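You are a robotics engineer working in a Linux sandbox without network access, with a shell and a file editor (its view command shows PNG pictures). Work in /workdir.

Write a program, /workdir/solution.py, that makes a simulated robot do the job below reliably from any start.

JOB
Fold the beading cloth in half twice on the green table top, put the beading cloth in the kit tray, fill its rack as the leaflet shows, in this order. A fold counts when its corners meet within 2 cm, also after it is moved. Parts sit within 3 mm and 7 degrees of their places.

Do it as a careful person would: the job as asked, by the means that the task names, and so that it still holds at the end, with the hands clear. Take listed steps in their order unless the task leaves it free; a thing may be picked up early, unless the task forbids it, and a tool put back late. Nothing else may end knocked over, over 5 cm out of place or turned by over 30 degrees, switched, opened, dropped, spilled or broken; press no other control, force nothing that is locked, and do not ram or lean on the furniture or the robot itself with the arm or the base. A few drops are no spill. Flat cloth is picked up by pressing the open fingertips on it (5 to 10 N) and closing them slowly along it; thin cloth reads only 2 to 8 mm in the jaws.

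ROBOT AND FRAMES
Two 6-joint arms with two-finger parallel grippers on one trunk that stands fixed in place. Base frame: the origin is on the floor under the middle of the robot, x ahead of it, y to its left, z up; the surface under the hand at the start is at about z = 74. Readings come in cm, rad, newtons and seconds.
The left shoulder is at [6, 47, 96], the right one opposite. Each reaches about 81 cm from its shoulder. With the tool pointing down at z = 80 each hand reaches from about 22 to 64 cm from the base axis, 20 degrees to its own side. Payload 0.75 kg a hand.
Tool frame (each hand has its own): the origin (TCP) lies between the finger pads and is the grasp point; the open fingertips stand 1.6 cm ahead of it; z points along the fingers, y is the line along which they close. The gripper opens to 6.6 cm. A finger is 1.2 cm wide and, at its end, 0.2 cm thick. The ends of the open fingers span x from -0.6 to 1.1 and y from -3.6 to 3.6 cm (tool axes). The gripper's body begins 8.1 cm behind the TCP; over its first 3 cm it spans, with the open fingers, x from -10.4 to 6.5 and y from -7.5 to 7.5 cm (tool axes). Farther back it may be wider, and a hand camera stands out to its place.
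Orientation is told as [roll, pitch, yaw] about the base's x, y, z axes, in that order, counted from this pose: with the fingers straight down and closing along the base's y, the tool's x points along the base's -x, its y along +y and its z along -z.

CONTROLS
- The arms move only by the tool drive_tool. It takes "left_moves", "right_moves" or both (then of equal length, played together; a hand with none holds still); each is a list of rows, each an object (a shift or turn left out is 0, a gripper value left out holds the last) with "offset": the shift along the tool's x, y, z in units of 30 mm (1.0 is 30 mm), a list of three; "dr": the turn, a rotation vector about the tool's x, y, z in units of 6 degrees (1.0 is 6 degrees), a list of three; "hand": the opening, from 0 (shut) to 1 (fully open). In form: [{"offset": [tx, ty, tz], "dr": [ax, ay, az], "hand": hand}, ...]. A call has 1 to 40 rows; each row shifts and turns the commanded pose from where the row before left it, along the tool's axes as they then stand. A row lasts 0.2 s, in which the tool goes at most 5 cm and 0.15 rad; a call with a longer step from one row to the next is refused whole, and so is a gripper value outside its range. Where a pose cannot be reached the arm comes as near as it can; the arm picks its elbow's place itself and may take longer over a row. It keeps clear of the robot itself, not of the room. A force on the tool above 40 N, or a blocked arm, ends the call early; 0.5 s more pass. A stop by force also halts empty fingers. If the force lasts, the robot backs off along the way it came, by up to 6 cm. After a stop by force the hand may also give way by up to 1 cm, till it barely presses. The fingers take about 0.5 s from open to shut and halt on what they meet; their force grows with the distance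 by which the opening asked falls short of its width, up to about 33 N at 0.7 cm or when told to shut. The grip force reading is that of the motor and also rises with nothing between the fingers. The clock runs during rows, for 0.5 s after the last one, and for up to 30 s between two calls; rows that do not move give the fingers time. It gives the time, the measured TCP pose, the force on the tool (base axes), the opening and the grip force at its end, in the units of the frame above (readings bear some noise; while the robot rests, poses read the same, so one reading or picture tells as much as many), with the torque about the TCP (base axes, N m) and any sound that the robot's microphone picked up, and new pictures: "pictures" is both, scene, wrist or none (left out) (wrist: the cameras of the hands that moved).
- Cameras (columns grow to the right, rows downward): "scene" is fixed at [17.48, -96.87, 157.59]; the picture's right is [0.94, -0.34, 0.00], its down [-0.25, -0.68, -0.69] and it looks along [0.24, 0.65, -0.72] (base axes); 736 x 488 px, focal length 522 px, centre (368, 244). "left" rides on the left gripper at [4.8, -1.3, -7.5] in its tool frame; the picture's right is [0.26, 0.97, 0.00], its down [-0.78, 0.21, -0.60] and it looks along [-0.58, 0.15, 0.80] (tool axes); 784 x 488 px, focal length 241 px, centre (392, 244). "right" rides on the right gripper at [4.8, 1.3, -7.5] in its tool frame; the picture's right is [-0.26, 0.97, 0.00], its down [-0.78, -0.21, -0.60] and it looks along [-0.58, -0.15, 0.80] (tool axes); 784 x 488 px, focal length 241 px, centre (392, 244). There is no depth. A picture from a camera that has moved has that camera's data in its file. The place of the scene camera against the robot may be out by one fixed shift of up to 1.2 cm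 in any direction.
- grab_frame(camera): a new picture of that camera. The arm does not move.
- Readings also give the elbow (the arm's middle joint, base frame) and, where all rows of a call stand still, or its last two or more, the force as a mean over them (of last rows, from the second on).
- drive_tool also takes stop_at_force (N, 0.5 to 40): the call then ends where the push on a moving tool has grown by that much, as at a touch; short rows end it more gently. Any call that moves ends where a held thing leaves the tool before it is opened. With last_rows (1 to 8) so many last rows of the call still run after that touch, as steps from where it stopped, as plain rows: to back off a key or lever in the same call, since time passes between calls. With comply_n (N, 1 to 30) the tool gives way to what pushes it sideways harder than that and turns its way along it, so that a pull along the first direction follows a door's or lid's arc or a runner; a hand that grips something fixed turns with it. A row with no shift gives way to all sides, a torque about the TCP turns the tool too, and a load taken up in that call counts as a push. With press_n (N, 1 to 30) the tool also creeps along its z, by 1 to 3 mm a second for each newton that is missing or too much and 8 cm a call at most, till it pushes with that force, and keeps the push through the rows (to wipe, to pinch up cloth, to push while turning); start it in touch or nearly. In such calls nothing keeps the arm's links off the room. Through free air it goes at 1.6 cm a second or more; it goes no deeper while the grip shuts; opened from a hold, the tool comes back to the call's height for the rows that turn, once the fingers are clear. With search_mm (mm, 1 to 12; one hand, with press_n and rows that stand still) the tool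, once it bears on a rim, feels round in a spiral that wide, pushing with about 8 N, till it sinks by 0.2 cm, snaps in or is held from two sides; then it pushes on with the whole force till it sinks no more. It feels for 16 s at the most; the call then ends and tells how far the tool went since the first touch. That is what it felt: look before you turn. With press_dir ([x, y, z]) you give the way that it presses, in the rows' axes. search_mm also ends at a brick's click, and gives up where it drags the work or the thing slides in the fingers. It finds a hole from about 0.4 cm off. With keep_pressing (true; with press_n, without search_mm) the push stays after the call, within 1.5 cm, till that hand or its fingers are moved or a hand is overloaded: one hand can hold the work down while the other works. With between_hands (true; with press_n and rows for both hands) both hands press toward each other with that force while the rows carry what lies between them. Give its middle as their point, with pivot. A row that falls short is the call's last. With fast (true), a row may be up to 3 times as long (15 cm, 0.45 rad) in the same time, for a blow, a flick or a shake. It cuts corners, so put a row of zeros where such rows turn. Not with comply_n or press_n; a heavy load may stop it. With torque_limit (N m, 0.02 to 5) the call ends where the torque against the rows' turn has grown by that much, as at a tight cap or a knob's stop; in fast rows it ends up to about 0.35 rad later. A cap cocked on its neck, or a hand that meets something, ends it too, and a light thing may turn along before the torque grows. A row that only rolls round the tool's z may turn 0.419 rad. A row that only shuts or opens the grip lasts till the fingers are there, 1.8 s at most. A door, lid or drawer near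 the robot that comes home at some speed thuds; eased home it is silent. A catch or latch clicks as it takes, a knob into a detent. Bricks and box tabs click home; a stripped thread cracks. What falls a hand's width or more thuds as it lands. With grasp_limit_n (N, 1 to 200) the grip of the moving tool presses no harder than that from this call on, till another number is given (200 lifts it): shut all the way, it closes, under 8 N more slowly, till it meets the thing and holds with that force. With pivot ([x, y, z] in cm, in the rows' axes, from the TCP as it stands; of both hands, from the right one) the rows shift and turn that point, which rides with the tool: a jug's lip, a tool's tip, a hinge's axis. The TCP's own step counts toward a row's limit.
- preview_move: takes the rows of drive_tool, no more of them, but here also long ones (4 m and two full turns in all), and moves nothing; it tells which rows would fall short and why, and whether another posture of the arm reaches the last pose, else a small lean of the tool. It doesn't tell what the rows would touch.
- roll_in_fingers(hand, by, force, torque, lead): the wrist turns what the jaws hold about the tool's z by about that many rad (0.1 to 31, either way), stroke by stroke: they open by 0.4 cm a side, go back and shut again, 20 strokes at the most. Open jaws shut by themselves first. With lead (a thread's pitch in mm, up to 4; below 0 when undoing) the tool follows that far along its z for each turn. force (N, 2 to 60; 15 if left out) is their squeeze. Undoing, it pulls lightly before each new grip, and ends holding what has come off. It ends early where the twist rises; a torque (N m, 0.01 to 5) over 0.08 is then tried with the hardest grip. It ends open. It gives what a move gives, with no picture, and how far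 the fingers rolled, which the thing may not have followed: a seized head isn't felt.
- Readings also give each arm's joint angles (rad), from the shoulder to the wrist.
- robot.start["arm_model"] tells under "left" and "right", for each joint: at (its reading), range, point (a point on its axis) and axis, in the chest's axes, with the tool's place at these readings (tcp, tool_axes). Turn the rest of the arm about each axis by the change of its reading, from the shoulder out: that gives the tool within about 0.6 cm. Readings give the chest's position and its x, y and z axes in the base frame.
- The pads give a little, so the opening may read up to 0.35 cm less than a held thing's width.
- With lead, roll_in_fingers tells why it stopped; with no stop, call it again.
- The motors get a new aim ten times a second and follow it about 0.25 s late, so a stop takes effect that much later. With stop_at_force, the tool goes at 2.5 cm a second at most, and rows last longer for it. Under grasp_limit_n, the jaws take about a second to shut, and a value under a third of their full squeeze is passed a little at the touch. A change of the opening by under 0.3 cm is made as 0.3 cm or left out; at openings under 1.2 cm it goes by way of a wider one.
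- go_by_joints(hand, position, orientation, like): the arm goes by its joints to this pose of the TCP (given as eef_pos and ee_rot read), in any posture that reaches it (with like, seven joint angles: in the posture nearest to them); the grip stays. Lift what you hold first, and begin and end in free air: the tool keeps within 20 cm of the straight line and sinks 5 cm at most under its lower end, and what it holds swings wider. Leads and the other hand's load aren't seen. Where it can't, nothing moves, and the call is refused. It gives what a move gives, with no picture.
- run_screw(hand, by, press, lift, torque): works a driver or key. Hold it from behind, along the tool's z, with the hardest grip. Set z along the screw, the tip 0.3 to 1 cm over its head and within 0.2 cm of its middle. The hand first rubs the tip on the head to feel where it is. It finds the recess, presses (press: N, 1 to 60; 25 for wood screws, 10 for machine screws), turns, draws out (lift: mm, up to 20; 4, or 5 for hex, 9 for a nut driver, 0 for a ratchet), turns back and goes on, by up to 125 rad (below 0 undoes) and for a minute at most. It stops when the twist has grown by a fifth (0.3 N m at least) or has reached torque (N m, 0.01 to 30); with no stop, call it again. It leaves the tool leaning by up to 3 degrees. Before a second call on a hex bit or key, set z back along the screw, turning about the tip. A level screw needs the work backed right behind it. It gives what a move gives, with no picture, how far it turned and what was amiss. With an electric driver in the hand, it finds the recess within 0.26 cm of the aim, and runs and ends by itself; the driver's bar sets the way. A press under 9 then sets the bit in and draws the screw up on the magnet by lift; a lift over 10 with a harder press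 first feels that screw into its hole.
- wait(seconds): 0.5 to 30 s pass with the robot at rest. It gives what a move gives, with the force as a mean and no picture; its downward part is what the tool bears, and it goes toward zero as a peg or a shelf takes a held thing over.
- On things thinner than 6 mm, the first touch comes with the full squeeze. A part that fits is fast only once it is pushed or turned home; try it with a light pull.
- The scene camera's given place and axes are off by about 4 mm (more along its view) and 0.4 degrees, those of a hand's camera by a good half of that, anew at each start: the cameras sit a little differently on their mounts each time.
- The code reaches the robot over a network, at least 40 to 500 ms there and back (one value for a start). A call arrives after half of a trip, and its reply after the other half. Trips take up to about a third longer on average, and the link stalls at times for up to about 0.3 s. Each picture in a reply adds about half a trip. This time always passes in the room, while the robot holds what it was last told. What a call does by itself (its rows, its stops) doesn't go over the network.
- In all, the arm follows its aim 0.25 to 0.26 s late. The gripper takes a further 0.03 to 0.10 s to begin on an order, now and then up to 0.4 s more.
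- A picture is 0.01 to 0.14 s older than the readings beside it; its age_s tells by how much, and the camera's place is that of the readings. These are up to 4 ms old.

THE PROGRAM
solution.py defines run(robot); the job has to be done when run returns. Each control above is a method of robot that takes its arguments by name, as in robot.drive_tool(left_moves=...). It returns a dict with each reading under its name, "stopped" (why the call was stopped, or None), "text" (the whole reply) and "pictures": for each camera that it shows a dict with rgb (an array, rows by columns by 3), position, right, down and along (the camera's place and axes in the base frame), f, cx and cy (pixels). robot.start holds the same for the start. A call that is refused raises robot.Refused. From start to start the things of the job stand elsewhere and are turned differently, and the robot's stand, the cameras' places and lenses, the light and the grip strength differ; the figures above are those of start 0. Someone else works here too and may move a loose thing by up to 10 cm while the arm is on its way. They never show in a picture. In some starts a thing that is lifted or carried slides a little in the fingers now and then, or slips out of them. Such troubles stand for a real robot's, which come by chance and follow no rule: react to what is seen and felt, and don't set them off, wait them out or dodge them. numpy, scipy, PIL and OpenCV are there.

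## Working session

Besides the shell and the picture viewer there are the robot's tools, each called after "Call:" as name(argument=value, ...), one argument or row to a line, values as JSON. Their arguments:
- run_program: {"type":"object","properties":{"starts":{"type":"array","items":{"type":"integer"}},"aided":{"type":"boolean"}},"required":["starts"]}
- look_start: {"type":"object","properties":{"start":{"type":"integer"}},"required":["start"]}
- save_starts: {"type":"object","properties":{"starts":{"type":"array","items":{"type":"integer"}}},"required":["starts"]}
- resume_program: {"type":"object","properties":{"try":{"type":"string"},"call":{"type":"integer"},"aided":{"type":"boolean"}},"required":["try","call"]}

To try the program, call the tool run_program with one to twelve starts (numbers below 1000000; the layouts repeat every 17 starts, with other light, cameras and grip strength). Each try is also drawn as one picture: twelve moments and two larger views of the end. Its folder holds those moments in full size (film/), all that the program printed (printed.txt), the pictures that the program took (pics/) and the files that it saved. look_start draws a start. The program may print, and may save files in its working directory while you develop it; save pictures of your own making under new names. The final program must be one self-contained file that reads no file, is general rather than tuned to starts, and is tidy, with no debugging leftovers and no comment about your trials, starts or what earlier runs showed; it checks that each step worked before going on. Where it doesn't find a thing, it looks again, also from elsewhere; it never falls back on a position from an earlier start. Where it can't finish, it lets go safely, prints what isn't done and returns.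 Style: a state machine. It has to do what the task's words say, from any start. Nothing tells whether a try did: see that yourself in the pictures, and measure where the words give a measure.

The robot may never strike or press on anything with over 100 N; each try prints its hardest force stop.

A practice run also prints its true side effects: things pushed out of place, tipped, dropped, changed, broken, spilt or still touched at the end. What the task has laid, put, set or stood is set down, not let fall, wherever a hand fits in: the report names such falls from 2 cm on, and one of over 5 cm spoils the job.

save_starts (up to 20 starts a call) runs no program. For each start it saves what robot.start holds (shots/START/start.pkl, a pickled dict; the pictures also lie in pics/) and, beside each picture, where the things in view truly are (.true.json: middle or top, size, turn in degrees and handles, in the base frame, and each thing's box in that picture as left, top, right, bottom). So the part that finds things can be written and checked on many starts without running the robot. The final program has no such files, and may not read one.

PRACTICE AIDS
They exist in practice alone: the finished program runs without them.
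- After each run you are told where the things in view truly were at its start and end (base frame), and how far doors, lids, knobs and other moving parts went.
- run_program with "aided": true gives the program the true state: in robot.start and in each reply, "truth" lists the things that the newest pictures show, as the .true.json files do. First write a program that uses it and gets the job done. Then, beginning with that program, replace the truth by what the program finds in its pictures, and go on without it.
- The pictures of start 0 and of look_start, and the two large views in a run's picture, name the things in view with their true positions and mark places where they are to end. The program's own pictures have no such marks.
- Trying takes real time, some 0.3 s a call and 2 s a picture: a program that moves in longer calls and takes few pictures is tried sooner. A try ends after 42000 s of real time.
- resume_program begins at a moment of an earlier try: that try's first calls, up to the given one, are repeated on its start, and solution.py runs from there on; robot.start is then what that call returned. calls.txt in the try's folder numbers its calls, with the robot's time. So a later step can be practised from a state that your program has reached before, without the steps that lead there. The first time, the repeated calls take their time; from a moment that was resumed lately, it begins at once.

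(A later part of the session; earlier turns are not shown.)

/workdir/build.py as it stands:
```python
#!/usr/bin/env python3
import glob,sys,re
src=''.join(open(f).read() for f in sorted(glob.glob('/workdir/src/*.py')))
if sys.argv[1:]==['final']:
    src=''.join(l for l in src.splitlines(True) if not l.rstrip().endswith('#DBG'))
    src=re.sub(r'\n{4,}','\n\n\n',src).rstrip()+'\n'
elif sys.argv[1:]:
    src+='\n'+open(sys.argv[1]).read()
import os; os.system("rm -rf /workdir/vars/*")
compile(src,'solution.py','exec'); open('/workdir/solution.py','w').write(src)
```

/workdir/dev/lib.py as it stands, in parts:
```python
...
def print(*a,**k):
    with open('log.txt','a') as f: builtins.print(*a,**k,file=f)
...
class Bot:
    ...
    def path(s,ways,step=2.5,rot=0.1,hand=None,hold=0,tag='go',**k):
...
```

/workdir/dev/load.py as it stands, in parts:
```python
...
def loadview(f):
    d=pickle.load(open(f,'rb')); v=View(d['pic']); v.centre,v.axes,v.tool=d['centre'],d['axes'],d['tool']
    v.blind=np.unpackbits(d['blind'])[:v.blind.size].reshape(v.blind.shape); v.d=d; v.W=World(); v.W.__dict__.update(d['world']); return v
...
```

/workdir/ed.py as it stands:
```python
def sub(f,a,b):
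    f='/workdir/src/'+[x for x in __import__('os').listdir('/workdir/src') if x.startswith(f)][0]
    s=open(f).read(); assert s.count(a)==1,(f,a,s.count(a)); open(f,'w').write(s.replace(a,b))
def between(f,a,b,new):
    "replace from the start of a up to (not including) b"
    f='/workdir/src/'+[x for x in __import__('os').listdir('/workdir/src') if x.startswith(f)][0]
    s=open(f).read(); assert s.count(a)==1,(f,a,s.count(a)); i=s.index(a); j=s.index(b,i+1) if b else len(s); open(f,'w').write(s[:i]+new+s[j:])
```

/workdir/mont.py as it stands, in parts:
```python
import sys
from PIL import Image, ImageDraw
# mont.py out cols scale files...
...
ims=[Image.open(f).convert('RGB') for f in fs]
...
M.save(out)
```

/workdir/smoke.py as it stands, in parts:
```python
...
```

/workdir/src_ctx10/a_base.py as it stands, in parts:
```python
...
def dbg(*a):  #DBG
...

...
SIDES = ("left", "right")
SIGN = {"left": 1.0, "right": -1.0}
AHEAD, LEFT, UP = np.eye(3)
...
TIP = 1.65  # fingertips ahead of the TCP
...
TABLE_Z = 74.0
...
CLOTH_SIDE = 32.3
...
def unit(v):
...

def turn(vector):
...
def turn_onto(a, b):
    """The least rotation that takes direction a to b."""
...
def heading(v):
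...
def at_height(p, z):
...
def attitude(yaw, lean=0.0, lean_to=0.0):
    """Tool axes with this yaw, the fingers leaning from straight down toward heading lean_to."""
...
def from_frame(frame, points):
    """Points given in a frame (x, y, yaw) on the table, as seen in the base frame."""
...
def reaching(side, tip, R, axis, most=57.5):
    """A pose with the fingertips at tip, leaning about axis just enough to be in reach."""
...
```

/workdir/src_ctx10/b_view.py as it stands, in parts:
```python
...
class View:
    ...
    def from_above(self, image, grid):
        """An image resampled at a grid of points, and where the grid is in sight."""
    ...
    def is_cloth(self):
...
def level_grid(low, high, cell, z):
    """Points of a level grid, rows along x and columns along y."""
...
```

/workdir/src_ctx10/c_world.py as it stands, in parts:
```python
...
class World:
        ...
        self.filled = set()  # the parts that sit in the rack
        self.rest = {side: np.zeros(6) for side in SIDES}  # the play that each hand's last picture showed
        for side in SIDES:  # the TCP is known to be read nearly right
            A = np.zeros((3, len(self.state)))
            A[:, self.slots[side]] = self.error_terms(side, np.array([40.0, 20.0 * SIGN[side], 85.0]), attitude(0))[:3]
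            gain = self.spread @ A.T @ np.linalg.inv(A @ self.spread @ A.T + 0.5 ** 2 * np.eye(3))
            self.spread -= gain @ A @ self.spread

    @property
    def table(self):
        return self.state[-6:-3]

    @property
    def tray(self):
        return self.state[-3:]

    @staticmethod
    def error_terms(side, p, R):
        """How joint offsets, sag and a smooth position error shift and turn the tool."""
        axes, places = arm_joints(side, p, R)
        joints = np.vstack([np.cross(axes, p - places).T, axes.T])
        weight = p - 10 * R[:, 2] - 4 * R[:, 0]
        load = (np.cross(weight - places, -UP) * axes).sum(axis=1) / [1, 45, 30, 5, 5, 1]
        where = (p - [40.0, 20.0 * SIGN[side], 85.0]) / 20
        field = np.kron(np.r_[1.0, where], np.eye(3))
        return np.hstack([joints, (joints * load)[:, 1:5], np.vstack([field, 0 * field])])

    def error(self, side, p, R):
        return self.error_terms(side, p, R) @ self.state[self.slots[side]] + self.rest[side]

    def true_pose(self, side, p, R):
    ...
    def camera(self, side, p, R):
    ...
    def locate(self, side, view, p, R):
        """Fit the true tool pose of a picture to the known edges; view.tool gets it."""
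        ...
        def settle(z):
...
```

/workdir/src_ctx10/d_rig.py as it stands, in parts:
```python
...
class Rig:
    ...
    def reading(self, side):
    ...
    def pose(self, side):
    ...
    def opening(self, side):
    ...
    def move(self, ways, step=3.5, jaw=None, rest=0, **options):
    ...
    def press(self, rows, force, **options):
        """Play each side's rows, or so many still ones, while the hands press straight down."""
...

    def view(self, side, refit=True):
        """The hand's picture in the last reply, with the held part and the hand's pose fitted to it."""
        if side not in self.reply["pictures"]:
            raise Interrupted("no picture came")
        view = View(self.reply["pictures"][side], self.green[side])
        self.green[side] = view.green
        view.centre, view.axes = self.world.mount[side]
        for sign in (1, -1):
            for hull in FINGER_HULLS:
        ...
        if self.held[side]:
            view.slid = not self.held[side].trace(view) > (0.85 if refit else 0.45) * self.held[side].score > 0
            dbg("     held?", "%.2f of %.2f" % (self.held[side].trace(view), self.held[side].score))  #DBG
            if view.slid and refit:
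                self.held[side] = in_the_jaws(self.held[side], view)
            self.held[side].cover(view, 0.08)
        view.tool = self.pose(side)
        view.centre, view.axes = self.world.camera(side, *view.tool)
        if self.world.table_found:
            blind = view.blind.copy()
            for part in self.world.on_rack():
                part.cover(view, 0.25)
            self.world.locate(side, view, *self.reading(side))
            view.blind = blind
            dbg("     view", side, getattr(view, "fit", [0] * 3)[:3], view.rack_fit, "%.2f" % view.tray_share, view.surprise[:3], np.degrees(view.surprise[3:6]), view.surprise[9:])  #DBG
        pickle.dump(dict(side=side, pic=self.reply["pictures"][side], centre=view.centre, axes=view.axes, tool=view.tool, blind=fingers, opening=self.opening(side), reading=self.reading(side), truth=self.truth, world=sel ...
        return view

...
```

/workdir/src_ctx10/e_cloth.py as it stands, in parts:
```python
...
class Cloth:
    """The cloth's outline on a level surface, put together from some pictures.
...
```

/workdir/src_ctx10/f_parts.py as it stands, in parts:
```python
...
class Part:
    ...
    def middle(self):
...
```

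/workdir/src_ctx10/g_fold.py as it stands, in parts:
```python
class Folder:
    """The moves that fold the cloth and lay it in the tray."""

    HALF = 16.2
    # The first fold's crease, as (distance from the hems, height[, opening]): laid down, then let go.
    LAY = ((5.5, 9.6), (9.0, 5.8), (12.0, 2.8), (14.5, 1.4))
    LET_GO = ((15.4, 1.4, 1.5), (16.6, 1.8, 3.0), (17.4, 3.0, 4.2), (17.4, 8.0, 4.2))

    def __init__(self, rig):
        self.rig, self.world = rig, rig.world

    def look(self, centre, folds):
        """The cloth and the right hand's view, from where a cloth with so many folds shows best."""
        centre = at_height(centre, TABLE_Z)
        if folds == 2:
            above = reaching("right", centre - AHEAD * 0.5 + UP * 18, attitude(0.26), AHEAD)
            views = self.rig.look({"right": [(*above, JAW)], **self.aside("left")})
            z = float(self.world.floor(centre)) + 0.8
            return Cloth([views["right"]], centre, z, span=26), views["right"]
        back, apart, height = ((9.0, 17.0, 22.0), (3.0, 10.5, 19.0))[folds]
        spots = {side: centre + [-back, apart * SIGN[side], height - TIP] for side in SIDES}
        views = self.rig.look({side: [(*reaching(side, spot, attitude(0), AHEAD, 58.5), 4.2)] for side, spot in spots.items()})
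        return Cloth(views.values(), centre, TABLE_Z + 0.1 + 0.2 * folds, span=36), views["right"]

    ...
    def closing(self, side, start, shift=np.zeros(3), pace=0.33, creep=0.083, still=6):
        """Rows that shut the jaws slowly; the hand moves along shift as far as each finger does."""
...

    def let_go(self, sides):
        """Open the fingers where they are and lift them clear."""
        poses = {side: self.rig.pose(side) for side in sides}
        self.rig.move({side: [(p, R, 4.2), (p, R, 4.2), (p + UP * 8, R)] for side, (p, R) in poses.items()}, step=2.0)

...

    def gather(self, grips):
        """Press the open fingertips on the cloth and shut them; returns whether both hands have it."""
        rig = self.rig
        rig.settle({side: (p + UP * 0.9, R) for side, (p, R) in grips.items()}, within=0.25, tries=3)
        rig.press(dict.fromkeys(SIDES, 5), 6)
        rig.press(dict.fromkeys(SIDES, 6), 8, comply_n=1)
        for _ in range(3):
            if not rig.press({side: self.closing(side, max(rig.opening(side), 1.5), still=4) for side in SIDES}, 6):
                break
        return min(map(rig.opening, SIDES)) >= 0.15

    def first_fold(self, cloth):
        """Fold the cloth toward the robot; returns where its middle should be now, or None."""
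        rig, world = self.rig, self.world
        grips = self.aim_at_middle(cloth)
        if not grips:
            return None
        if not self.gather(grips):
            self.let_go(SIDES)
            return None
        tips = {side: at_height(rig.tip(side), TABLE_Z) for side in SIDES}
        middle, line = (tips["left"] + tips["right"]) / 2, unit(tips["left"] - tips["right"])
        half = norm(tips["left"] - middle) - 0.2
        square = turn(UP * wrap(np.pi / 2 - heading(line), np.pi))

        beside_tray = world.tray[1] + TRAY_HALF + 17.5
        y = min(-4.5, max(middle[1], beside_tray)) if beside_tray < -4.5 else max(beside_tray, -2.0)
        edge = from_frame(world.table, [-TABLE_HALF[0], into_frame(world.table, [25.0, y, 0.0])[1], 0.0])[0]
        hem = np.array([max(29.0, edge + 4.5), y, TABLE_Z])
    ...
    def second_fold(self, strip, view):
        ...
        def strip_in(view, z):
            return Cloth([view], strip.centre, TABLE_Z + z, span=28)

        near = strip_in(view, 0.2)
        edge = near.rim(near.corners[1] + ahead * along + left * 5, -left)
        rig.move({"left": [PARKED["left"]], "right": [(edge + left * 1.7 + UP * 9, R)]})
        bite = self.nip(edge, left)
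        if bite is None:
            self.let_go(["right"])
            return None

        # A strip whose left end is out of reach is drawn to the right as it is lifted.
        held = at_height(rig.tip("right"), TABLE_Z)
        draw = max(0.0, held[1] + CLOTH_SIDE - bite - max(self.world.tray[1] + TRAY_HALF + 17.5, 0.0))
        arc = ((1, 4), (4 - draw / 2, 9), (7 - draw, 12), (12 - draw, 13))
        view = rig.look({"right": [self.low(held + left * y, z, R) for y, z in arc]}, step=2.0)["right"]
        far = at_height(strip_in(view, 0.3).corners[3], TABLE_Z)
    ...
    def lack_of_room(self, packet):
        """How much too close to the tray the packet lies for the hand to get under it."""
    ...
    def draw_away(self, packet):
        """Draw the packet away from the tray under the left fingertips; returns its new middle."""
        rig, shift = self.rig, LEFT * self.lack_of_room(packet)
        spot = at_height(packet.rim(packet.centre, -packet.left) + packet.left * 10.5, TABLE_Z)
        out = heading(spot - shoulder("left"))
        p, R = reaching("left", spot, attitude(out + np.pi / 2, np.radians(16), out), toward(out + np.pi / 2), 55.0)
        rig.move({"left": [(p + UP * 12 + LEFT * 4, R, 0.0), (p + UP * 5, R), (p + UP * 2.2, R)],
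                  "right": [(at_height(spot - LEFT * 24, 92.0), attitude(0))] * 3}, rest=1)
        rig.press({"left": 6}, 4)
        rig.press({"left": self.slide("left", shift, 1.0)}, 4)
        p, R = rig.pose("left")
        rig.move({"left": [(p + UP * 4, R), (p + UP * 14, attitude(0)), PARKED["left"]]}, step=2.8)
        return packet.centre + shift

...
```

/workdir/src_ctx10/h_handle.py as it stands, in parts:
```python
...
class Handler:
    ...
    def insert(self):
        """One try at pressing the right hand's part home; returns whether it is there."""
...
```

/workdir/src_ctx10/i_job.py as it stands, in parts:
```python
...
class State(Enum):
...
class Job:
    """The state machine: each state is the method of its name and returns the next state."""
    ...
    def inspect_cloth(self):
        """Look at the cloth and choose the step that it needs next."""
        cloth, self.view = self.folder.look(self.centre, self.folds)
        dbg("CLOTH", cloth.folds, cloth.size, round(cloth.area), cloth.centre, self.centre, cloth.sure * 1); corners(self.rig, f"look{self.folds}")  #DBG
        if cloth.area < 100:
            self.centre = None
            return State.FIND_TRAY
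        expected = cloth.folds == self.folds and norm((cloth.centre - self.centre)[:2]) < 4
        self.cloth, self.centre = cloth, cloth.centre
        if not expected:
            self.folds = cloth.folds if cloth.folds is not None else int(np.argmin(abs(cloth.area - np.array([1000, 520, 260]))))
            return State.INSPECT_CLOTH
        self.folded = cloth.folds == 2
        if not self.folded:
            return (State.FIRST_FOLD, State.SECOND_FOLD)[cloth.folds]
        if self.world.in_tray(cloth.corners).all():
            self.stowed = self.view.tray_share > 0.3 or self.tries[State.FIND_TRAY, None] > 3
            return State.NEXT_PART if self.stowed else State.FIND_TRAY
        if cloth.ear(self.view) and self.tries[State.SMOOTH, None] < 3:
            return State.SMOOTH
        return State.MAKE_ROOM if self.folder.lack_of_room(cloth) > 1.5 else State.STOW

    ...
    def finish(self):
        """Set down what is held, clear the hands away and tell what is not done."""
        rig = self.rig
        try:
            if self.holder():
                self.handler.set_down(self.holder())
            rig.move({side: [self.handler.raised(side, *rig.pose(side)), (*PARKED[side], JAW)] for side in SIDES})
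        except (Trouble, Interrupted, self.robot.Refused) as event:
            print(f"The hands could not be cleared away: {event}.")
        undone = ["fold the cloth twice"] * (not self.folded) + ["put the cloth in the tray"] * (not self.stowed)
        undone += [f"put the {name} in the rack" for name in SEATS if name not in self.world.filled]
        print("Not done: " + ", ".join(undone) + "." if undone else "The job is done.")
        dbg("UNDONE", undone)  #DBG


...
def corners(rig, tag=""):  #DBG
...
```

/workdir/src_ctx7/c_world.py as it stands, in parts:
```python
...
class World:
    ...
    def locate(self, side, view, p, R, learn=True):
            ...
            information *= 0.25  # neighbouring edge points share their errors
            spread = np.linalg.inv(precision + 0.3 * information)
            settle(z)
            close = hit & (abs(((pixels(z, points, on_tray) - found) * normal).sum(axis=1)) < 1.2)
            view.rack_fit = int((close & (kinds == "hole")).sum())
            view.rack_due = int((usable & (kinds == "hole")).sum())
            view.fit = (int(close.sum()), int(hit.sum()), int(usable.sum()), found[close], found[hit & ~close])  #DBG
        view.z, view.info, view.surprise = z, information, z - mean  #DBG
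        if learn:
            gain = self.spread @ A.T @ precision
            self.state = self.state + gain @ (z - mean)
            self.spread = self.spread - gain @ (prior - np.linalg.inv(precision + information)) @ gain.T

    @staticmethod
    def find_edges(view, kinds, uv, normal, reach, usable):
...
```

```bash
cd /workdir; cat ed.py; python3 - <<'E'
from ed import *
between('g','        back, apart, height = ((9.0','        return Cloth(views.values()','''        back, apart, height, yaw, jaw = ((16.0, 17.0, 25.0, 0.3, 0.0), (3.0, 10.5, 19.0, 0.0, 4.2))[folds]
        spots = {side: centre + [-back, apart * SIGN[side], height - TIP] for side in SIDES}
        views = self.rig.look({side: [(*reaching(side, spot, attitude(yaw * SIGN[side]), AHEAD, 58.5), jaw)]
                               for side, spot in spots.items()})
''')
between('g','    def gather(self, grips):','    def first_fold','''    def gather(self, grips):
        """Press the open fingertips on the cloth and shut them; returns whether both hands have its middle."""
        rig = self.rig
        rig.settle({side: (p + UP * 0.9, R) for side, (p, R) in grips.items()}, within=0.25, tries=3)
        rig.press(dict.fromkeys(SIDES, 5), 6)
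        rig.press(dict.fromkeys(SIDES, 6), 8, comply_n=1)
        for _ in range(3):
            rows = {side: self.closing(side, max(rig.opening(side), 1.5), still=4) for side in SIDES}
            if not rig.press(rows, 6, pictures="wrist"):
                break
        return all(rig.opening(side) >= 0.15 and self.evenly_gathered(side) for side in SIDES)

    def evenly_gathered(self, side):
        """Whether both hems lie as far from the shut fingers as one plain pleat in the middle leaves them."""
        tip, R = at_height(self.rig.tip(side), TABLE_Z), self.rig.pose(side)[1]
        edge = Cloth([self.rig.view(side, locate=False)], tip, span=24).edge - tip
        hems = edge[edge @ R[:, 0] > min(-3.0, (edge @ R[:, 0]).max() - 1.0)] @ R[:, 1]
        dbg("EVEN", side, "%.1f %.1f" % (np.ptp(hems), hems.min() + hems.max()))  #DBG
        return np.ptp(hems) > CLOTH_SIDE - 5.0 and abs(hems.min() + hems.max()) < 1.3

    def spread(self):
        """Undo the pleat: open the fingers while they press on the cloth, then lift them."""
        self.rig.press({side: [{"hand": w} for w in np.linspace(0.2, 1.0, 14).tolist()] + [{}] * 2 for side in SIDES}, 6)
        self.rig.move({side: [(p + UP * 8, R)] for side in SIDES for p, R in [self.rig.pose(side)]}, step=2.0)

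''')
sub('g','''            self.let_go(SIDES)
            return None
        tips''','''            self.spread()
            return None
        tips''')
between('g','    def let_go(self, sides):','    # The first fold','''    def let_go(self):
        """Open the right hand's fingers where they are and lift them clear."""
        p, R = self.rig.pose("right")
        self.rig.move({"right": [(p, R, 4.2), (p, R, 4.2), (p + UP * 8, R)]}, step=2.0)

''')
s=open('src/g_fold.py').read().replace('self.let_go(["right"])','self.let_go()').replace('LEFT * self.lack_of_room(packet)','LEFT * (self.lack_of_room(packet) + 1.2)'); open('src/g_fold.py','w').write(s)
sub('d','def view(self, side, refit=True):','def view(self, side, refit=True, locate=True):')
sub('d','        if self.world.table_found:\n            blind','        if locate and self.world.table_found:\n            blind')
E
grep -n "let_go" src/*.py; grep -n -E "info|pairs|why" src/*.py | cut -c1-160
```

```text
def sub(f,a,b):
    f='/workdir/src/'+[x for x in __import__('os').listdir('/workdir/src') if x.startswith(f)][0]
    s=open(f).read(); assert s.count(a)==1,(f,a,s.count(a)); open(f,'w').write(s.replace(a,b))
def between(f,a,b,new):
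    "replace from the start of a up to (not including) b"
    f='/workdir/src/'+[x for x in __import__('os').listdir('/workdir/src') if x.startswith(f)][0]
    s=open(f).read(); assert s.count(a)==1,(f,a,s.count(a)); i=s.index(a); j=s.index(b,i+1) if b else len(s); open(f,'w').write(s[:i]+new+s[j:])
src/g_fold.py:43:    def let_go(self):
src/g_fold.py:177:            self.let_go()
src/g_fold.py:252:            self.let_go()
src/a_base.py:204:    Returns x and the information that the misfits alone hold about it.
src/a_base.py:206:    information = np.zeros_like(precision)
src/a_base.py:211:        information = J.T @ (J * w[:, None])
src/a_base.py:212:        x = x - np.linalg.solve(information + precision, J.T @ (e * w) + precision @ (x - mean))
src/a_base.py:213:    return x, information
src/b_view.py:139:    """The error of a camera's mount, from the finger edges in (view, opening) pairs."""
src/c_world.py:134:        z, spread, information = mean, prior, np.zeros((12, 12))
src/c_world.py:153:                z, information = robust_fit(
src/c_world.py:156:            information *= 0.25  # neighbouring edge points share their errors
src/c_world.py:157:            spread = np.linalg.inv(precision + 0.3 * information)
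src/c_world.py:163:        view.z, view.info, view.surprise = z, information, z - mean  #DBG
src/c_world.py:166:        self.spread = self.spread - gain @ (prior - np.linalg.inv(precision + information)) @ gain.T
src/d_rig.py:41:        """Play each side's rows; returns why the arms stopped early, or None."""
src/f_parts.py:174:            view.pairs = (found, normal, points[seen][hit])  #DBG
src/f_parts.py:245:                part.why = "%.2f %.1f/%.1f %.2f" % (share, votes, in_sight, part.spill(view, section[3]))  #DBG
```

```bash
cd /workdir; cat > t41.py <<'E'
import sys,glob,re; sys.path.insert(0,'dev'); from load import *
for d in sorted(glob.glob(f'runs/{sys.argv[1]}_start*')):
  for n in re.findall(r'PINCH (\d+)',open(d+'/log.txt').read()):
    out=[]
    for side in SIDES:
        s=''
        for mode in range(3):
            v=loadview(f'{d}/v{int(n):03d}_{side}.pkl'); p,R=v.tool
            if mode==1: p,R=v.W.true_pose(side,*v.d['reading']) if 0 else v.tool; v.centre,v.axes=v.W.camera(side,p,R)
            if mode==2:
                R=turn_onto(R[:,1],unit(at_height(R[:,1],0)))@R; p=at_height(p+R[:,2]*TIP,TABLE_Z+.15)-R[:,2]*TIP; v.centre,v.axes=v.W.camera(side,p,R)
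            tip=at_height(p+R[:,2]*TIP,TABLE_Z)
            edge=Cloth([v],tip,span=24).edge-tip
            hems=edge[edge@R[:,0]>-3]@R[:,1]
            s+=' | %.1f %4.1f'%(np.ptp(hems),hems.min()+hems.max())
        out.append(side[0]+s)
    print(d[-4:],n,*out,sep='   ')
E
python3 t41.py 038; sed -n 100,180p src/c_world.py
```

```text
4002   9   l | 28.2  0.3 | 28.2  0.3 | 28.4  0.0   r | 28.5 -0.3 | 28.5 -0.3 | 28.6 -0.1
4005   12   l | 13.9 -13.7 | 13.9 -13.7 | 28.6  0.5   r | 28.2 -0.3 | 28.2 -0.3 | 27.4  1.3
4006   10   l | 26.5  3.1 | 26.5  3.1 | 26.2  2.6   r | 28.6 -0.1 | 28.6 -0.1 | 28.6  0.2
4008   10   l | 28.2  0.6 | 28.2  0.6 | 28.6  0.4   r | 28.7 -0.3 | 28.7 -0.3 | 28.5  0.7
4013   10   l | 15.1 -12.8 | 15.1 -12.8 | 14.1 -14.0   r | 28.7 -0.2 | 28.7 -0.2 | 28.8 -0.0
4023   10   l | 28.2  0.5 | 28.2  0.5 | 28.4  0.1   r | 28.6 -0.1 | 28.6 -0.1 | 28.9 -0.1
               ("seam", *segment((x, y, z), (x, -y, z), 80))]
        if eye[0] > -x:
            out.append(("table", *segment((-x, -y, z), (-x, y, z), 120)))
        if self.tray_found:
            eye, w = into_frame(self.tray, view.centre), TRAY_HALF
            near = RACK_Z if eye[0] > 0 else TABLE_Z
            out.append(("tray", *segment((0, -w, near), (0, w, near), 30)))
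            for s in (1, -1):
                if s * eye[1] < w:
                    for a, b, top in ((0, RACK_DEPTH, RACK_Z), (RACK_DEPTH + 1, TRAY_LENGTH, RIM_Z)):
                        out.append(("tray", *segment(*[(a, s * w, top), (b, s * w, top)][::s], int(b - a))))
            for name, (y, radius) in HOLES.items():
                if name not in self.filled:
                    points, tangents = circle(np.array([RACK_X, y, RACK_Z]), radius)
                    out.append(("hole", points, -tangents))
        return out

    def locate(self, side, view, p, R):
        """Fit the true tool pose of a picture to the known edges; view.tool gets it."""
        A = np.zeros((12, len(self.state)))
        A[:6, self.slots[side]] = self.error_terms(side, p, R)
        A[6:, -6:] = np.eye(6)
        mean = A @ self.state
        prior = A @ self.spread @ A.T + np.diag(np.r_[self.PLAY, np.zeros(6)] ** 2)
        precision = np.linalg.inv(prior)

        def pixels(z, points, on_tray):
            placed = np.where(on_tray[:, None], from_frame(z[9:], points), from_frame(z[6:9], points))
            return project(placed, *self.camera(side, p + z[:3], turn(z[3:6]) @ R), view.lens)

        def settle(z):
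            view.tool = (p + z[:3], turn(z[3:6]) @ R)
            view.centre, view.axes = self.camera(side, *view.tool)

        z, spread, information = mean, prior, np.zeros((12, 12))
        settle(z)
        edges = self.edges(view)
        kinds = np.concatenate([[kind] * len(points) for kind, points, _ in edges])
        points, tangents = (np.vstack([edge[k] for edge in edges]) for k in (1, 2))
        on_tray = (kinds == "tray") | (kinds == "hole")
        for least in (4.0, 4.0, 3.0, 2.5, 2.0):
            uv = pixels(z, points, on_tray)
            normal = unit(pixels(z, points + 0.01 * tangents, on_tray) - uv)[:, ::-1] * [1, -1]
            J = np.array([((pixels(z + d, points, on_tray) - uv) * normal).sum(axis=1) for d in np.eye(12) * 1e-5]).T / 1e-5
            reach = least + 3 * np.sqrt(((J @ spread) * J).sum(axis=1))
            placed = np.where(on_tray[:, None], from_frame(z[9:], points), from_frame(z[6:9], points))
            span = view.lens[0] / norm(placed - view.centre)
            usable = view.sees(placed) & (reach < np.where(kinds == "hole", 1.3 * span, np.where(on_tray, 45, 150)))
            found, hit = self.find_edges(view, kinds, uv, normal, np.minimum(reach, 70), usable)
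            if hit.sum() < 12:
                break
            scale = np.maximum(reach[hit] / 4, 0.7)
            for shrink in (2.0, 1.0, 0.5):
                z, information = robust_fit(
                    lambda x: ((pixels(x, points[hit], on_tray[hit]) - found[hit]) * normal[hit]).sum(axis=1),
                    z, mean, precision, np.maximum(scale * shrink, 0.7), rounds=2)
            information *= 0.25  # neighbouring edge points share their errors
            spread = np.linalg.inv(precision + 0.3 * information)
            settle(z)
            close = hit & (abs(((pixels(z, points, on_tray) - found) * normal).sum(axis=1)) < 1.2)
            view.rack_fit = int((close & (kinds == "hole")).sum())
            view.tray_share = (close & on_tray).sum() / max((view.sees(placed) & on_tray).sum(), 1)
            view.fit = (int(close.sum()), int(hit.sum()), int(usable.sum()), found[close], found[hit & ~close])  #DBG
        view.z, view.info, view.surprise = z, information, z - mean  #DBG
        gain = self.spread @ A.T @ precision
        self.state = self.state + gain @ (z - mean)
        self.spread = self.spread - gain @ (prior - np.linalg.inv(precision + information)) @ gain.T
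        self.rest[side] = z[:6] - A[:6] @ self.state

    @staticmethod
    def find_edges(view, kinds, uv, normal, reach, usable):
        """Search across each edge for the change of colour that belongs to its kind."""
        found, hit = uv.copy(), np.zeros(len(uv), bool)
        looks = {"table": (view.tint, 0.035), "seam": (view.blue.clip(0, 0.3), 0.045),
                 "tray": (-view.red.clip(0, 0.25), 0.04), "hole": (view.light, 0.15)}
        table, cloth = view.is_table().astype(np.float32), view.is_cloth().astype(np.float32)
        for kind, (image, least) in looks.items():
            i = np.flatnonzero(usable & (kinds == kind))
            if len(i) == 0:
                continue
            offset, strength = scan(image, uv[i], normal[i], reach[i])
```

```bash
cd /workdir; python3 - <<'E'
from ed import *
sub('d','def view(self, side, refit=True, locate=True):','def view(self, side, refit=True, learn=True):')
sub('d','        if locate and self.world.table_found:','        if self.world.table_found:')
sub('d','self.world.locate(side, view, *self.reading(side))','self.world.locate(side, view, *self.reading(side), learn)')
sub('c','''    def locate(self, side, view, p, R):
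        """Fit the true tool pose of a picture to the known edges; view.tool gets it."""''','''    def locate(self, side, view, p, R, learn):
        """Fit a picture's true tool pose to the known edges; view.tool gets it, and the calibration may learn from it."""''')
between('c','        gain = self.spread @ A.T @ precision','\n    @staticmethod','''        if learn:
            gain = self.spread @ A.T @ precision
            self.state = self.state + gain @ (z - mean)
            self.spread = self.spread - gain @ (prior - np.linalg.inv(precision + information)) @ gain.T
            self.rest[side] = z[:6] - A[:6] @ self.state
''')
between('g','        tip, R = at_height(self.rig.tip(side), TABLE_Z), self.rig.pose(side)[1]','    def spread','''        view = self.rig.view(side, learn=False)  # the pressing arm is bent
        p, R = view.tool
        band = level_grid((-3.0, -20.0), (2.0, 20.0), 0.1, TABLE_Z + 0.1)
        cloth, seen = view.from_above(view.is_cloth(), from_frame((*(p + R[:, 2] * TIP)[:2], heading(R[:, 1]) + np.pi / 2), band * [-1, -1, 1]))
        hems = band[0, ((cloth > 0.5) & seen).sum(axis=0) > 3, 1]
        dbg("EVEN", side, "%.1f %.1f" % (np.ptp(hems), hems.min() + hems.max()))  #DBG
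        return len(hems) > 0 and np.ptp(hems) > CLOTH_SIDE - 5.0 and abs(hems.min() + hems.max()) < 1.3

''')
E
grep -n "locate(" src/*.py
cat > t41.py <<'E'
import sys,glob,re; sys.path.insert(0,'dev'); from load import *
for d in sorted(glob.glob(f'runs/{sys.argv[1]}_start*')):
  for n in re.findall(r'PINCH (\d+)',open(d+'/log.txt').read()):
    out=[]
    for side in SIDES:
        view=loadview(f'{d}/v{int(n):03d}_{side}.pkl'); p,R=view.tool
        band = level_grid((-2.0, -20.0), (3.0, 20.0), 0.1, TABLE_Z + 0.1)
        cloth, seen = view.from_above(view.is_cloth(), from_frame((*(p + R[:, 2] * TIP)[:2], heading(R[:, 1]) - np.pi / 2), band))
        hems = band[0, ((cloth > 0.5) & seen).sum(axis=0) > 3, 1]
        out.append(side[0]+' | %.1f %4.1f'%(np.ptp(hems),hems.min()+hems.max()))
    print(d[-4:],n,*out,sep='   ')
E
python3 t41.py 038
```

```text
src/c_world.py:117:    def locate(self, side, view, p, R, learn):
src/d_rig.py:172:            self.world.locate(side, view, *self.reading(side), learn)
4002   9   l | 28.2  0.2   r | 28.5 -0.3
4005   12   l | 28.1  0.5   r | 28.2 -0.2
4006   10   l | 26.4  3.0   r | 28.5 -0.1
4008   10   l | 28.2  0.6   r | 28.7 -0.3
4013   10   l | 28.4  0.4   r | 28.6 -0.2
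4023   10   l | 28.2  0.4   r | 28.5 -0.1
```

```bash
cd /workdir; python3 - <<'E'
from ed import *
between('g','        band = level_grid((-3.0','        hems = band','''        band = level_grid((-2.0, -20.0), (3.0, 20.0), 0.1, TABLE_Z + 0.1)
        fingers = (*(p + R[:, 2] * TIP)[:2], heading(R[:, 1]) - np.pi / 2)
        cloth, seen = view.from_above(view.is_cloth(), from_frame(fingers, band))
''')
sub('g','''        dbg("EVEN", side, "%.1f %.1f" % (np.ptp(hems), hems.min() + hems.max()))''','''        dbg("EVEN", side, len(hems) and "%.1f %.1f" % (np.ptp(hems), hems.min() + hems.max()))''')
between('e','    @property\n    def folds','    def ear','''    @property
    def folds(self):
        """How often the cloth is folded, going by its outline; None where that is unclear."""
        for folds, sides in enumerate(((1.0, 1.0), (0.5, 1.0), (0.5, 0.5))):
            due = CLOTH_SIDE * np.array(sides)
            if (abs(np.sort(self.size) - due) < 2.0 + 0.08 * due).all() and self.area > 0.78 * due.prod():
                return folds
        return None

    @property
    def neat(self):
        """Whether it is a packet from which no layer juts out."""
        return self.folds == 2 and self.area < 1.07 * (CLOTH_SIDE / 2) ** 2

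''')
sub('i','''        self.folded = cloth.folds == 2
        if not self.folded:
''','''        self.folded = cloth.neat
        if cloth.folds < 2:
''')
sub('i','["fold the cloth twice"]','["fold the cloth twice with its corners together"]')
E
cat > e24.py <<'E'
import os
START=int(os.getcwd().split('start')[-1])
_gather=Folder.gather; TILTS=[((-1,1)[START%2]*1.2,(-1,1)[START//2%2]*2.0),((-1,1)[START//2%2]*2.0,(1,-1)[START%2]*1.2)] if START!=4006 else []
def gather(self,grips):
    t=TILTS.pop(0) if TILTS else (0,0); line=unit(grips['left'][0]-grips['right'][0]); rig=self.rig
    corners(rig,'BEFORE %.1f %.1f'%t)
    g={s:(p+R[:,2]*TIP-(turn(line*np.radians(a))@R)[:,2]*TIP,turn(line*np.radians(a))@R) for (s,(p,R)),a in zip(grips.items(),t)}
    ok=_gather(self,g); dbg('PINCH',rig.calls,ok,rig.opening('left'),rig.opening('right')); corners(rig,'PINCH')
    return ok and (t==(0,0) or not TILTS and START%3==0)
Folder.gather=gather
Job.second_fold=lambda self: State.FINISH
Job.finish=lambda self: None
E
./build.py e24.py; python3 lint.py; OMP_NUM_THREADS=1 python3 smoke.py
```

```text
unused ['info', 'pairs', 'why']
long [1893, 1912]
Stopping: the step 'find tray' keeps failing.
```

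Call:
run_program(
  starts=[4006,4023,4002,4013,4005,4008],
  aided=true,
)

```text
start 4006: the program ran to its end; ended at 75 s after 22 calls; force stops 0; side effects: none; picture: runs/039_start4006/film.png
truly, at the start (base frame, cm): beading cloth middle [49.6, 0.0, 74.1], its own corners [[32.2, 16.0, 74.1], [33.8, -16.3, 74.1], [66.1, -15.3, 74.1], [64.5, 16.9, 74.1]], 100% lying open; green table top top [59.5, -2.0, 74.0], turned -90.0 degrees; kit tray top [55.0, -35.5, 74.5], turned -90.0 degrees; sample tube middle [58.2, 32.4, 77.2], turned -90.0 degrees; sample tube middle [47.4, 26.0, 77.2], turned 60.0 degrees; sample tube middle [41.1, 42.5, 77.2], turned -151.0 degrees; needle case middle [42.4, 28.0, 77.2], turned -74.0 degrees; thread bobbin middle [36.5, 36.3, 75.1], turned 29.0 degrees; thread bobbin middle [63.4, 44.1, 75.1], turned 97.0 degrees; beeswax cake middle [38.1, 26.0, 75.7], turned -96.0 degrees
truly, at the end (base frame, cm): beading cloth middle [48.4, 0.0, 74.2], its own corners [[35.0, 17.0, 74.1], [32.4, -15.1, 74.1], [64.3, -15.4, 74.1], [61.7, 16.8, 74.1]], 96% lying open; green table top top [59.5, -2.0, 74.0], turned -90.0 degrees; kit tray top [55.0, -35.5, 74.5], turned -90.0 degrees; sample tube middle [58.2, 32.4, 77.2], turned -90.0 degrees; sample tube middle [47.4, 26.0, 77.2], turned 60.0 degrees; sample tube middle [41.1, 42.5, 77.2], turned -151.0 degrees; needle case middle [42.4, 28.0, 77.2], turned -74.0 degrees; thread bobbin middle [36.5, 36.3, 75.1], turned 29.0 degrees; beeswax cake middle [38.1, 26.0, 75.7], turned -96.0 degrees; kit tray middle [51.0, -35.5, 77.5], turned -90.0 degrees
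Stopping: the step 'first fold' keeps failing.

start 4023: the program ran to its end; ended at 62 s after 24 calls; force stops 0; side effects: none; picture: runs/039_start4023/film.png
truly, at the start (base frame, cm): beading cloth middle [49.6, 0.0, 74.1], its own corners [[32.2, 16.0, 74.1], [33.8, -16.3, 74.1], [66.1, -15.3, 74.1], [64.5, 16.9, 74.1]], 100% lying open; green table top top [59.5, -2.0, 74.0], turned -90.0 degrees; kit tray top [55.0, -35.5, 74.5], turned -90.0 degrees; sample tube middle [58.2, 32.4, 77.2], turned -90.0 degrees; sample tube middle [47.4, 26.0, 77.2], turned 60.0 degrees; sample tube middle [41.1, 42.5, 77.2], turned -151.0 degrees; needle case middle [42.4, 28.0, 77.2], turned -74.0 degrees; thread bobbin middle [36.5, 36.3, 75.1], turned 29.0 degrees; thread bobbin middle [63.4, 44.1, 75.1], turned 97.0 degrees; beeswax cake middle [38.1, 26.0, 75.7], turned -96.0 degrees; kit tray middle [51.0, -35.5, 77.5], turned -90.0 degrees
truly, at the end (base frame, cm): beading cloth middle [41.0, -4.1, 74.2], its own corners [[33.3, 12.8, 74.2], [33.6, -19.5, 74.3], [33.9, -20.5, 74.1], [33.8, 11.8, 74.1]], 53% lying open; green table top top [59.5, -2.0, 74.0], turned -90.0 degrees; kit tray top [55.0, -35.5, 74.5], turned -90.0 degrees; sample tube middle [58.2, 32.4, 77.2], turned -90.0 degrees; sample tube middle [47.4, 26.0, 77.2], turned 60.0 degrees; sample tube middle [41.1, 42.5, 77.2], turned -151.0 degrees; needle case middle [42.4, 28.0, 77.2], turned -74.0 degrees; thread bobbin middle [36.5, 36.3, 75.1], turned 29.0 degrees; thread bobbin middle [63.4, 44.1, 75.1], turned 97.0 degrees; beeswax cake middle [38.1, 26.0, 75.7], turned -96.0 degrees; kit tray middle [51.0, -35.5, 77.5], turned -90.0 degrees

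start 4002: the program ran to its end; ended at 65 s after 24 calls; force stops 0; side effects: none; picture: runs/039_start4002/film.png
truly, at the start (base frame, cm): beading cloth middle [46.6, -0.1, 74.1], its own corners [[28.6, 15.4, 74.1], [31.2, -16.9, 74.1], [63.5, -14.9, 74.1], [60.9, 17.3, 74.1]], 100% lying open; green table top top [54.5, -2.0, 74.0], turned -90.0 degrees; kit tray top [50.0, -35.5, 74.5], turned -90.0 degrees; sample tube middle [40.7, 50.4, 77.2], turned -14.0 degrees; sample tube middle [37.3, 21.2, 77.2], turned -54.0 degrees; sample tube middle [32.3, 37.8, 77.2], turned -124.0 degrees; needle case middle [42.7, 29.5, 77.2], turned -59.0 degrees; thread bobbin middle [55.3, 24.5, 75.1], turned -157.0 degrees; thread bobbin middle [45.2, 18.4, 75.1], turned -110.0 degrees; beeswax cake middle [29.3, 24.5, 75.7], turned 165.0 degrees; kit tray middle [46.0, -35.5, 77.5], turned -90.0 degrees
truly, at the end (base frame, cm): beading cloth middle [36.2, -4.2, 74.2], its own corners [[28.5, 12.9, 74.2], [28.5, -19.5, 74.3], [28.8, -20.5, 74.1], [29.1, 11.8, 74.1]], 53% lying open; green table top top [54.5, -2.0, 74.0], turned -90.0 degrees; kit tray top [50.0, -35.5, 74.5], turned -90.0 degrees; sample tube middle [40.7, 50.4, 77.2], turned -14.0 degrees; sample tube middle [37.3, 21.2, 77.2], turned -54.0 degrees; sample tube middle [32.3, 37.8, 77.2], turned -124.0 degrees; needle case middle [42.7, 29.5, 77.2], turned -59.0 degrees; thread bobbin middle [55.3, 24.5, 75.1], turned -157.0 degrees; thread bobbin middle [45.2, 18.4, 75.1], turned -110.0 degrees; beeswax cake middle [29.3, 24.5, 75.7], turned 165.0 degrees; kit tray middle [46.0, -35.5, 77.5], turned -90.0 degrees

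start 4013: the program ran to its end; ended at 99 s after 33 calls; force stops 0; side effects: none; picture: runs/039_start4013/film.png
truly, at the start (base frame, cm): beading cloth middle [43.1, -0.8, 74.1], its own corners [[25.3, 14.8, 74.1], [27.6, -17.5, 74.1], [59.9, -15.7, 74.1], [57.5, 16.5, 74.1]], 100% lying open; green table top top [54.5, -2.0, 74.0], turned -90.0 degrees; kit tray top [50.0, -35.5, 74.5], turned -90.0 degrees; sample tube middle [45.4, 28.0, 77.2], turned -21.0 degrees; sample tube middle [46.6, 37.7, 77.2], turned -137.0 degrees; sample tube middle [60.1, 34.9, 77.2], turned 57.0 degrees; needle case middle [29.8, 27.4, 77.2], turned -75.0 degrees; thread bobbin middle [39.8, 34.6, 75.1], turned -140.0 degrees; thread bobbin middle [30.2, 40.5, 75.1], turned 169.0 degrees; beeswax cake middle [35.4, 22.7, 75.7], turned -44.0 degrees; kit tray middle [46.0, -35.5, 77.5], turned -90.0 degrees
truly, at the end (base frame, cm): beading cloth middle [36.5, -4.4, 74.2], its own corners [[29.0, 12.6, 74.2], [28.8, -19.8, 74.3], [29.0, -20.6, 74.1], [29.2, 11.7, 74.1]], 52% lying open; green table top top [54.5, -2.0, 74.0], turned -90.0 degrees; kit tray top [50.0, -35.5, 74.5], turned -90.0 degrees; sample tube middle [46.6, 37.7, 77.2], turned -137.0 degrees; sample tube middle [60.1, 34.9, 77.2], turned 57.0 degrees; needle case middle [29.8, 27.4, 77.2], turned -75.0 degrees; thread bobbin middle [39.8, 34.6, 75.1], turned -140.0 degrees; thread bobbin middle [30.2, 40.5, 75.1], turned 169.0 degrees; beeswax cake middle [35.4, 22.7, 75.7], turned -44.0 degrees; kit tray middle [46.0, -35.5, 77.5], turned -90.0 degrees

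start 4005: the program ran to its end; ended at 101 s after 43 calls; force stops 0; side effects: none; picture: runs/039_start4005/film.png
truly, at the start (base frame, cm): beading cloth middle [51.6, 9.9, 74.1], its own corners [[33.6, 25.4, 74.1], [36.2, -6.9, 74.1], [68.5, -4.9, 74.1], [65.9, 27.3, 74.1]], 100% lying open; green table top top [59.5, 8.0, 74.0], turned -90.0 degrees; kit tray top [55.0, -25.5, 74.5], turned -90.0 degrees; sample tube middle [44.2, 35.5, 77.2], turned 123.0 degrees; sample tube middle [41.8, 28.5, 77.2], turned 164.0 degrees; sample tube middle [56.7, 31.7, 77.2], turned -134.0 degrees; needle case middle [33.1, 35.3, 77.2], turned -56.0 degrees; thread bobbin middle [35.2, 27.9, 75.1], turned 140.0 degrees; thread bobbin middle [59.7, 55.6, 75.1], turned 47.0 degrees; beeswax cake middle [36.7, 45.4, 75.7], turned -88.0 degrees; kit tray middle [51.0, -25.5, 77.5], turned -90.0 degrees
truly, at the end (base frame, cm): beading cloth middle [41.1, 4.9, 74.2], its own corners [[33.7, 21.9, 74.2], [33.6, -10.5, 74.3], [33.8, -11.4, 74.1], [34.2, 20.9, 74.1]], 53% lying open; green table top top [59.5, 8.0, 74.0], turned -90.0 degrees; kit tray top [55.0, -25.5, 74.5], turned -90.0 degrees; sample tube middle [44.2, 35.5, 77.2], turned 123.0 degrees; sample tube middle [41.8, 28.5, 77.2], turned 164.0 degrees; sample tube middle [56.7, 31.7, 77.2], turned -134.0 degrees; needle case middle [33.1, 35.3, 77.2], turned -56.0 degrees; thread bobbin middle [35.2, 27.9, 75.1], turned 140.0 degrees; thread bobbin middle [59.7, 55.6, 75.1], turned 47.0 degrees; beeswax cake middle [36.7, 45.4, 75.7], turned -88.0 degrees; kit tray middle [51.0, -25.5, 77.5], turned -90.0 degrees

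start 4008: the program ran to its end; ended at 68 s after 23 calls; force stops 0; side effects: none; picture: runs/039_start4008/film.png
truly, at the start (base frame, cm): beading cloth middle [46.6, 9.9, 74.1], its own corners [[28.6, 25.4, 74.1], [31.2, -6.9, 74.1], [63.5, -4.9, 74.1], [60.9, 27.3, 74.1]], 100% lying open; green table top top [54.5, 8.0, 74.0], turned -90.0 degrees; kit tray top [50.0, -25.5, 74.5], turned -90.0 degrees; sample tube middle [63.4, 32.3, 77.2], turned -65.0 degrees; sample tube middle [36.7, 34.4, 77.2], turned 143.0 degrees; sample tube middle [28.7, 40.2, 77.2], turned -104.0 degrees; needle case middle [35.3, 43.7, 77.2], turned -66.0 degrees; thread bobbin middle [43.2, 38.9, 75.1], turned -78.0 degrees; thread bobbin middle [30.2, 34.4, 75.1], turned 158.0 degrees; beeswax cake middle [59.2, 39.1, 75.7], turned -39.0 degrees; kit tray middle [46.0, -25.5, 77.5], turned -90.0 degrees
truly, at the end (base frame, cm): beading cloth middle [36.8, 4.6, 74.2], its own corners [[29.5, 21.6, 74.2], [29.0, -10.6, 74.3], [29.3, -11.5, 74.1], [29.7, 20.8, 74.1]], 53% lying open; green table top top [54.5, 8.0, 74.0], turned -90.0 degrees; kit tray top [50.0, -25.5, 74.5], turned -90.0 degrees; sample tube middle [63.4, 32.3, 77.2], turned -65.0 degrees; sample tube middle [36.7, 34.4, 77.2], turned 143.0 degrees; sample tube middle [28.7, 40.2, 77.2], turned -104.0 degrees; needle case middle [35.3, 43.7, 77.2], turned -66.0 degrees; thread bobbin middle [43.2, 38.9, 75.1], turned -78.0 degrees; thread bobbin middle [30.2, 34.4, 75.1], turned 158.0 degrees; beeswax cake middle [59.2, 39.1, 75.7], turned -39.0 degrees; kit tray middle [46.0, -25.5, 77.5], turned -90.0 degrees
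```

```bash
cd /workdir; for s in 4006 4023 4013 4005; do echo $s; grep -E "^(CLOTH|BEFORE|PINCH|EVEN|look1)" runs/039_start$s/log.txt | sed -e 's/  */ /g' -e 's/, 74\.[0-9]//g' -e 's/TRUE//' -e 's/[][,]//g' | cut -c1-75 | head -17 | tr '\n' ';' | sed 's/BEFORE/\nB/g'; echo; done; python3 - <<'E'
import glob,os
F=sorted(glob.glob('runs/039_start4006/pics/*_left.png'))
print([os.path.basename(f)[:3] for f in F])
os.system('python3 mont.py v/a.png 2 0.8 '+' '.join(F[4:8]))
E
```

```text
4006

B 0.0 0.0  32.2 16.0 33.8 -16.3 66.1 -15.3 64.5 16.9 74.3 1.0;EVEN left 26.7 4.1;PINCH 9 False 0.28 0.28;PINCH  36.7 17.0 36.0 -15.2 64.3 -15.6 63.0 16.8 75.6 0.89;CLOTH 0 31.5 33.45 927 48.24 0.56 74.1  48.84 -0.51 74.1  1 1 1 1;CLOTH 0 31.98 33.93 930 48.25 0.81 74.1  48.24 0.56 74.1  1 1 1 1;CLOTH 0 32.13 34.28 934 48.19 0.89 74.1  48.25 0.81 74.1  1 1 1 1;CLOTH 0 32.14 34.4  935 48.22 0.85 74.1  48.19 0.89 74.1  1 1 1 1;CLOTH 0 32.15 34.46 934 48.27 0.89 74.1  48.22 0.85 74.1  1 1 1 1;CLOTH 0 32.29 34.47 935 48.23 0.93 74.1  48.27 0.89 74.1  1 1 1 1;
4023

B 1.2 2.0  32.2 16.0 33.8 -16.3 66.1 -15.3 64.5 16.9 74.3 1.0;EVEN left 28.2 0.4;EVEN right 28.7 -0.1;PINCH 9 True 0.31 0.28;PINCH  34.3 16.0 36.1 -16.3 64.3 -15.4 62.5 16.9 75.7 0.92;CLOTH 0 32.21 33.66 974 48.97 0.11 74.1  48.92 -0.14 74.1  1 1 1 1;
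B 2.0 -1.2  31.3 14.5 35.9 -17.4 67.0 -13.8 62.4 18.2 75.0 1.0;EVEN left 28.3 0.3;EVEN right 28.7 -0.5;PINCH 19 True 0.28 0.28;PINCH  33.1 14.7 37.5 -17.4 65.7 -14.0 60.8 17.9 75.7 0.91;CLOTH 1 17.03 33.08 501 41.56 -4.43 74.3  42.09 -4.5 74.  1 1 1 1;look1  33.3 12.8 33.6 -19.5 33.9 -20.5 33.8 11.8 75.5 0.53;
4013

B 1.2 -2.0  25.3 14.8 27.6 -17.5 59.9 -15.7 57.5 16.5 74.3 1.0;EVEN left 28.6 0.4;PINCH 8 False 0.25 0.13;PINCH  27.4 14.9 29.9 -17.4 61.3 -13.9 54.9 17.8 75.6 0.97;CLOTH 0 32.58 33.16 998 42.29 -0.82 74.1  42.26 -1.04 74.1  1 1 1 1;
B -2.0 -1.2  26.8 15.8 26.7 -16.6 58.5 -17.1 58.5 15.2 74.5 1.0;EVEN left 28.5 0.7;EVEN right 28.7 -0.3;PINCH 18 True 0.29 0.27;PINCH  29.0 15.8 28.4 -16.6 56.7 -17.4 57.1 14.9 75.7 0.92;CLOTH 0 32.68 33.53 999 40.84 -0.89 74.1  42.29 -0.82 74.1  1 1 1 1;
B 0.0 0.0  25.7 15.9 25.1 -16.5 56.9 -17.5 57.3 14.8 74.6 1.0;EVEN left 28.5 0.5;EVEN right 28.5 -0.1;PINCH 28 True 0.27 0.27;PINCH  27.4 15.7 27.1 -16.7 55.4 -17.5 55.4 14.8 75.7 0.91;CLOTH 1 17.27 32.56 498 36.65 -4.42 74.3  37.1 -4.5 74.  1 1 1 1;
4005

B 1.2 -2.0  33.6 25.4 36.2 -6.9 68.5 -4.9 65.9 27.3 74.3 1.0;EVEN left 28.6 0.8;PINCH 12 False 0.27 0.11;PINCH  35.8 25.5 39.1 -6.7 70.6 -2.5 63.2 29.0 75.7 0.97;CLOTH 0 32.61 32.91 996 51.29 10.2 74.1  50.91 9.88 74.1  1 1 1 1;
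B -2.0 -1.2  35.3 26.5 35.7 -5.9 67.8 -5.9 66.8 26.4 74.7 1.0;EVEN left 28.4 1.0;PINCH 25 False 0.27 0.03;PINCH  37.5 26.6 38.2 -5.8 70.0 -3.9 65.1 28.0 75.6 0.96;CLOTH 0 32.59 32.98 996 50.41 10.37 74.1  51.29 10.2 74.1  1 1 1 1;
B 0.0 0.0  34.4 26.4 35.1 -5.9 67.2 -5.6 65.8 26.7 74.8 1.0;EVEN left 27.9 0.3;EVEN right 28.5 -0.3;PINCH 38 True 0.3 0.3;PINCH  36.4 26.5 37.6 -5.9 65.9 -5.3 64.1 27.0 75.9 0.91;CLOTH 1 17.1 32.55 494 41.5 4.64 74.3  41.89 3.99 74.  1 1 1 1;look1  33.7 21.9 33.6 -10.5 33.8 -11.4 34.2 20.9 75.6 0.53;
['000', '001', '002', '003', '011', '016', '017', '019', '020', '022', '023', '025', '026', '028', '029', '031']
```

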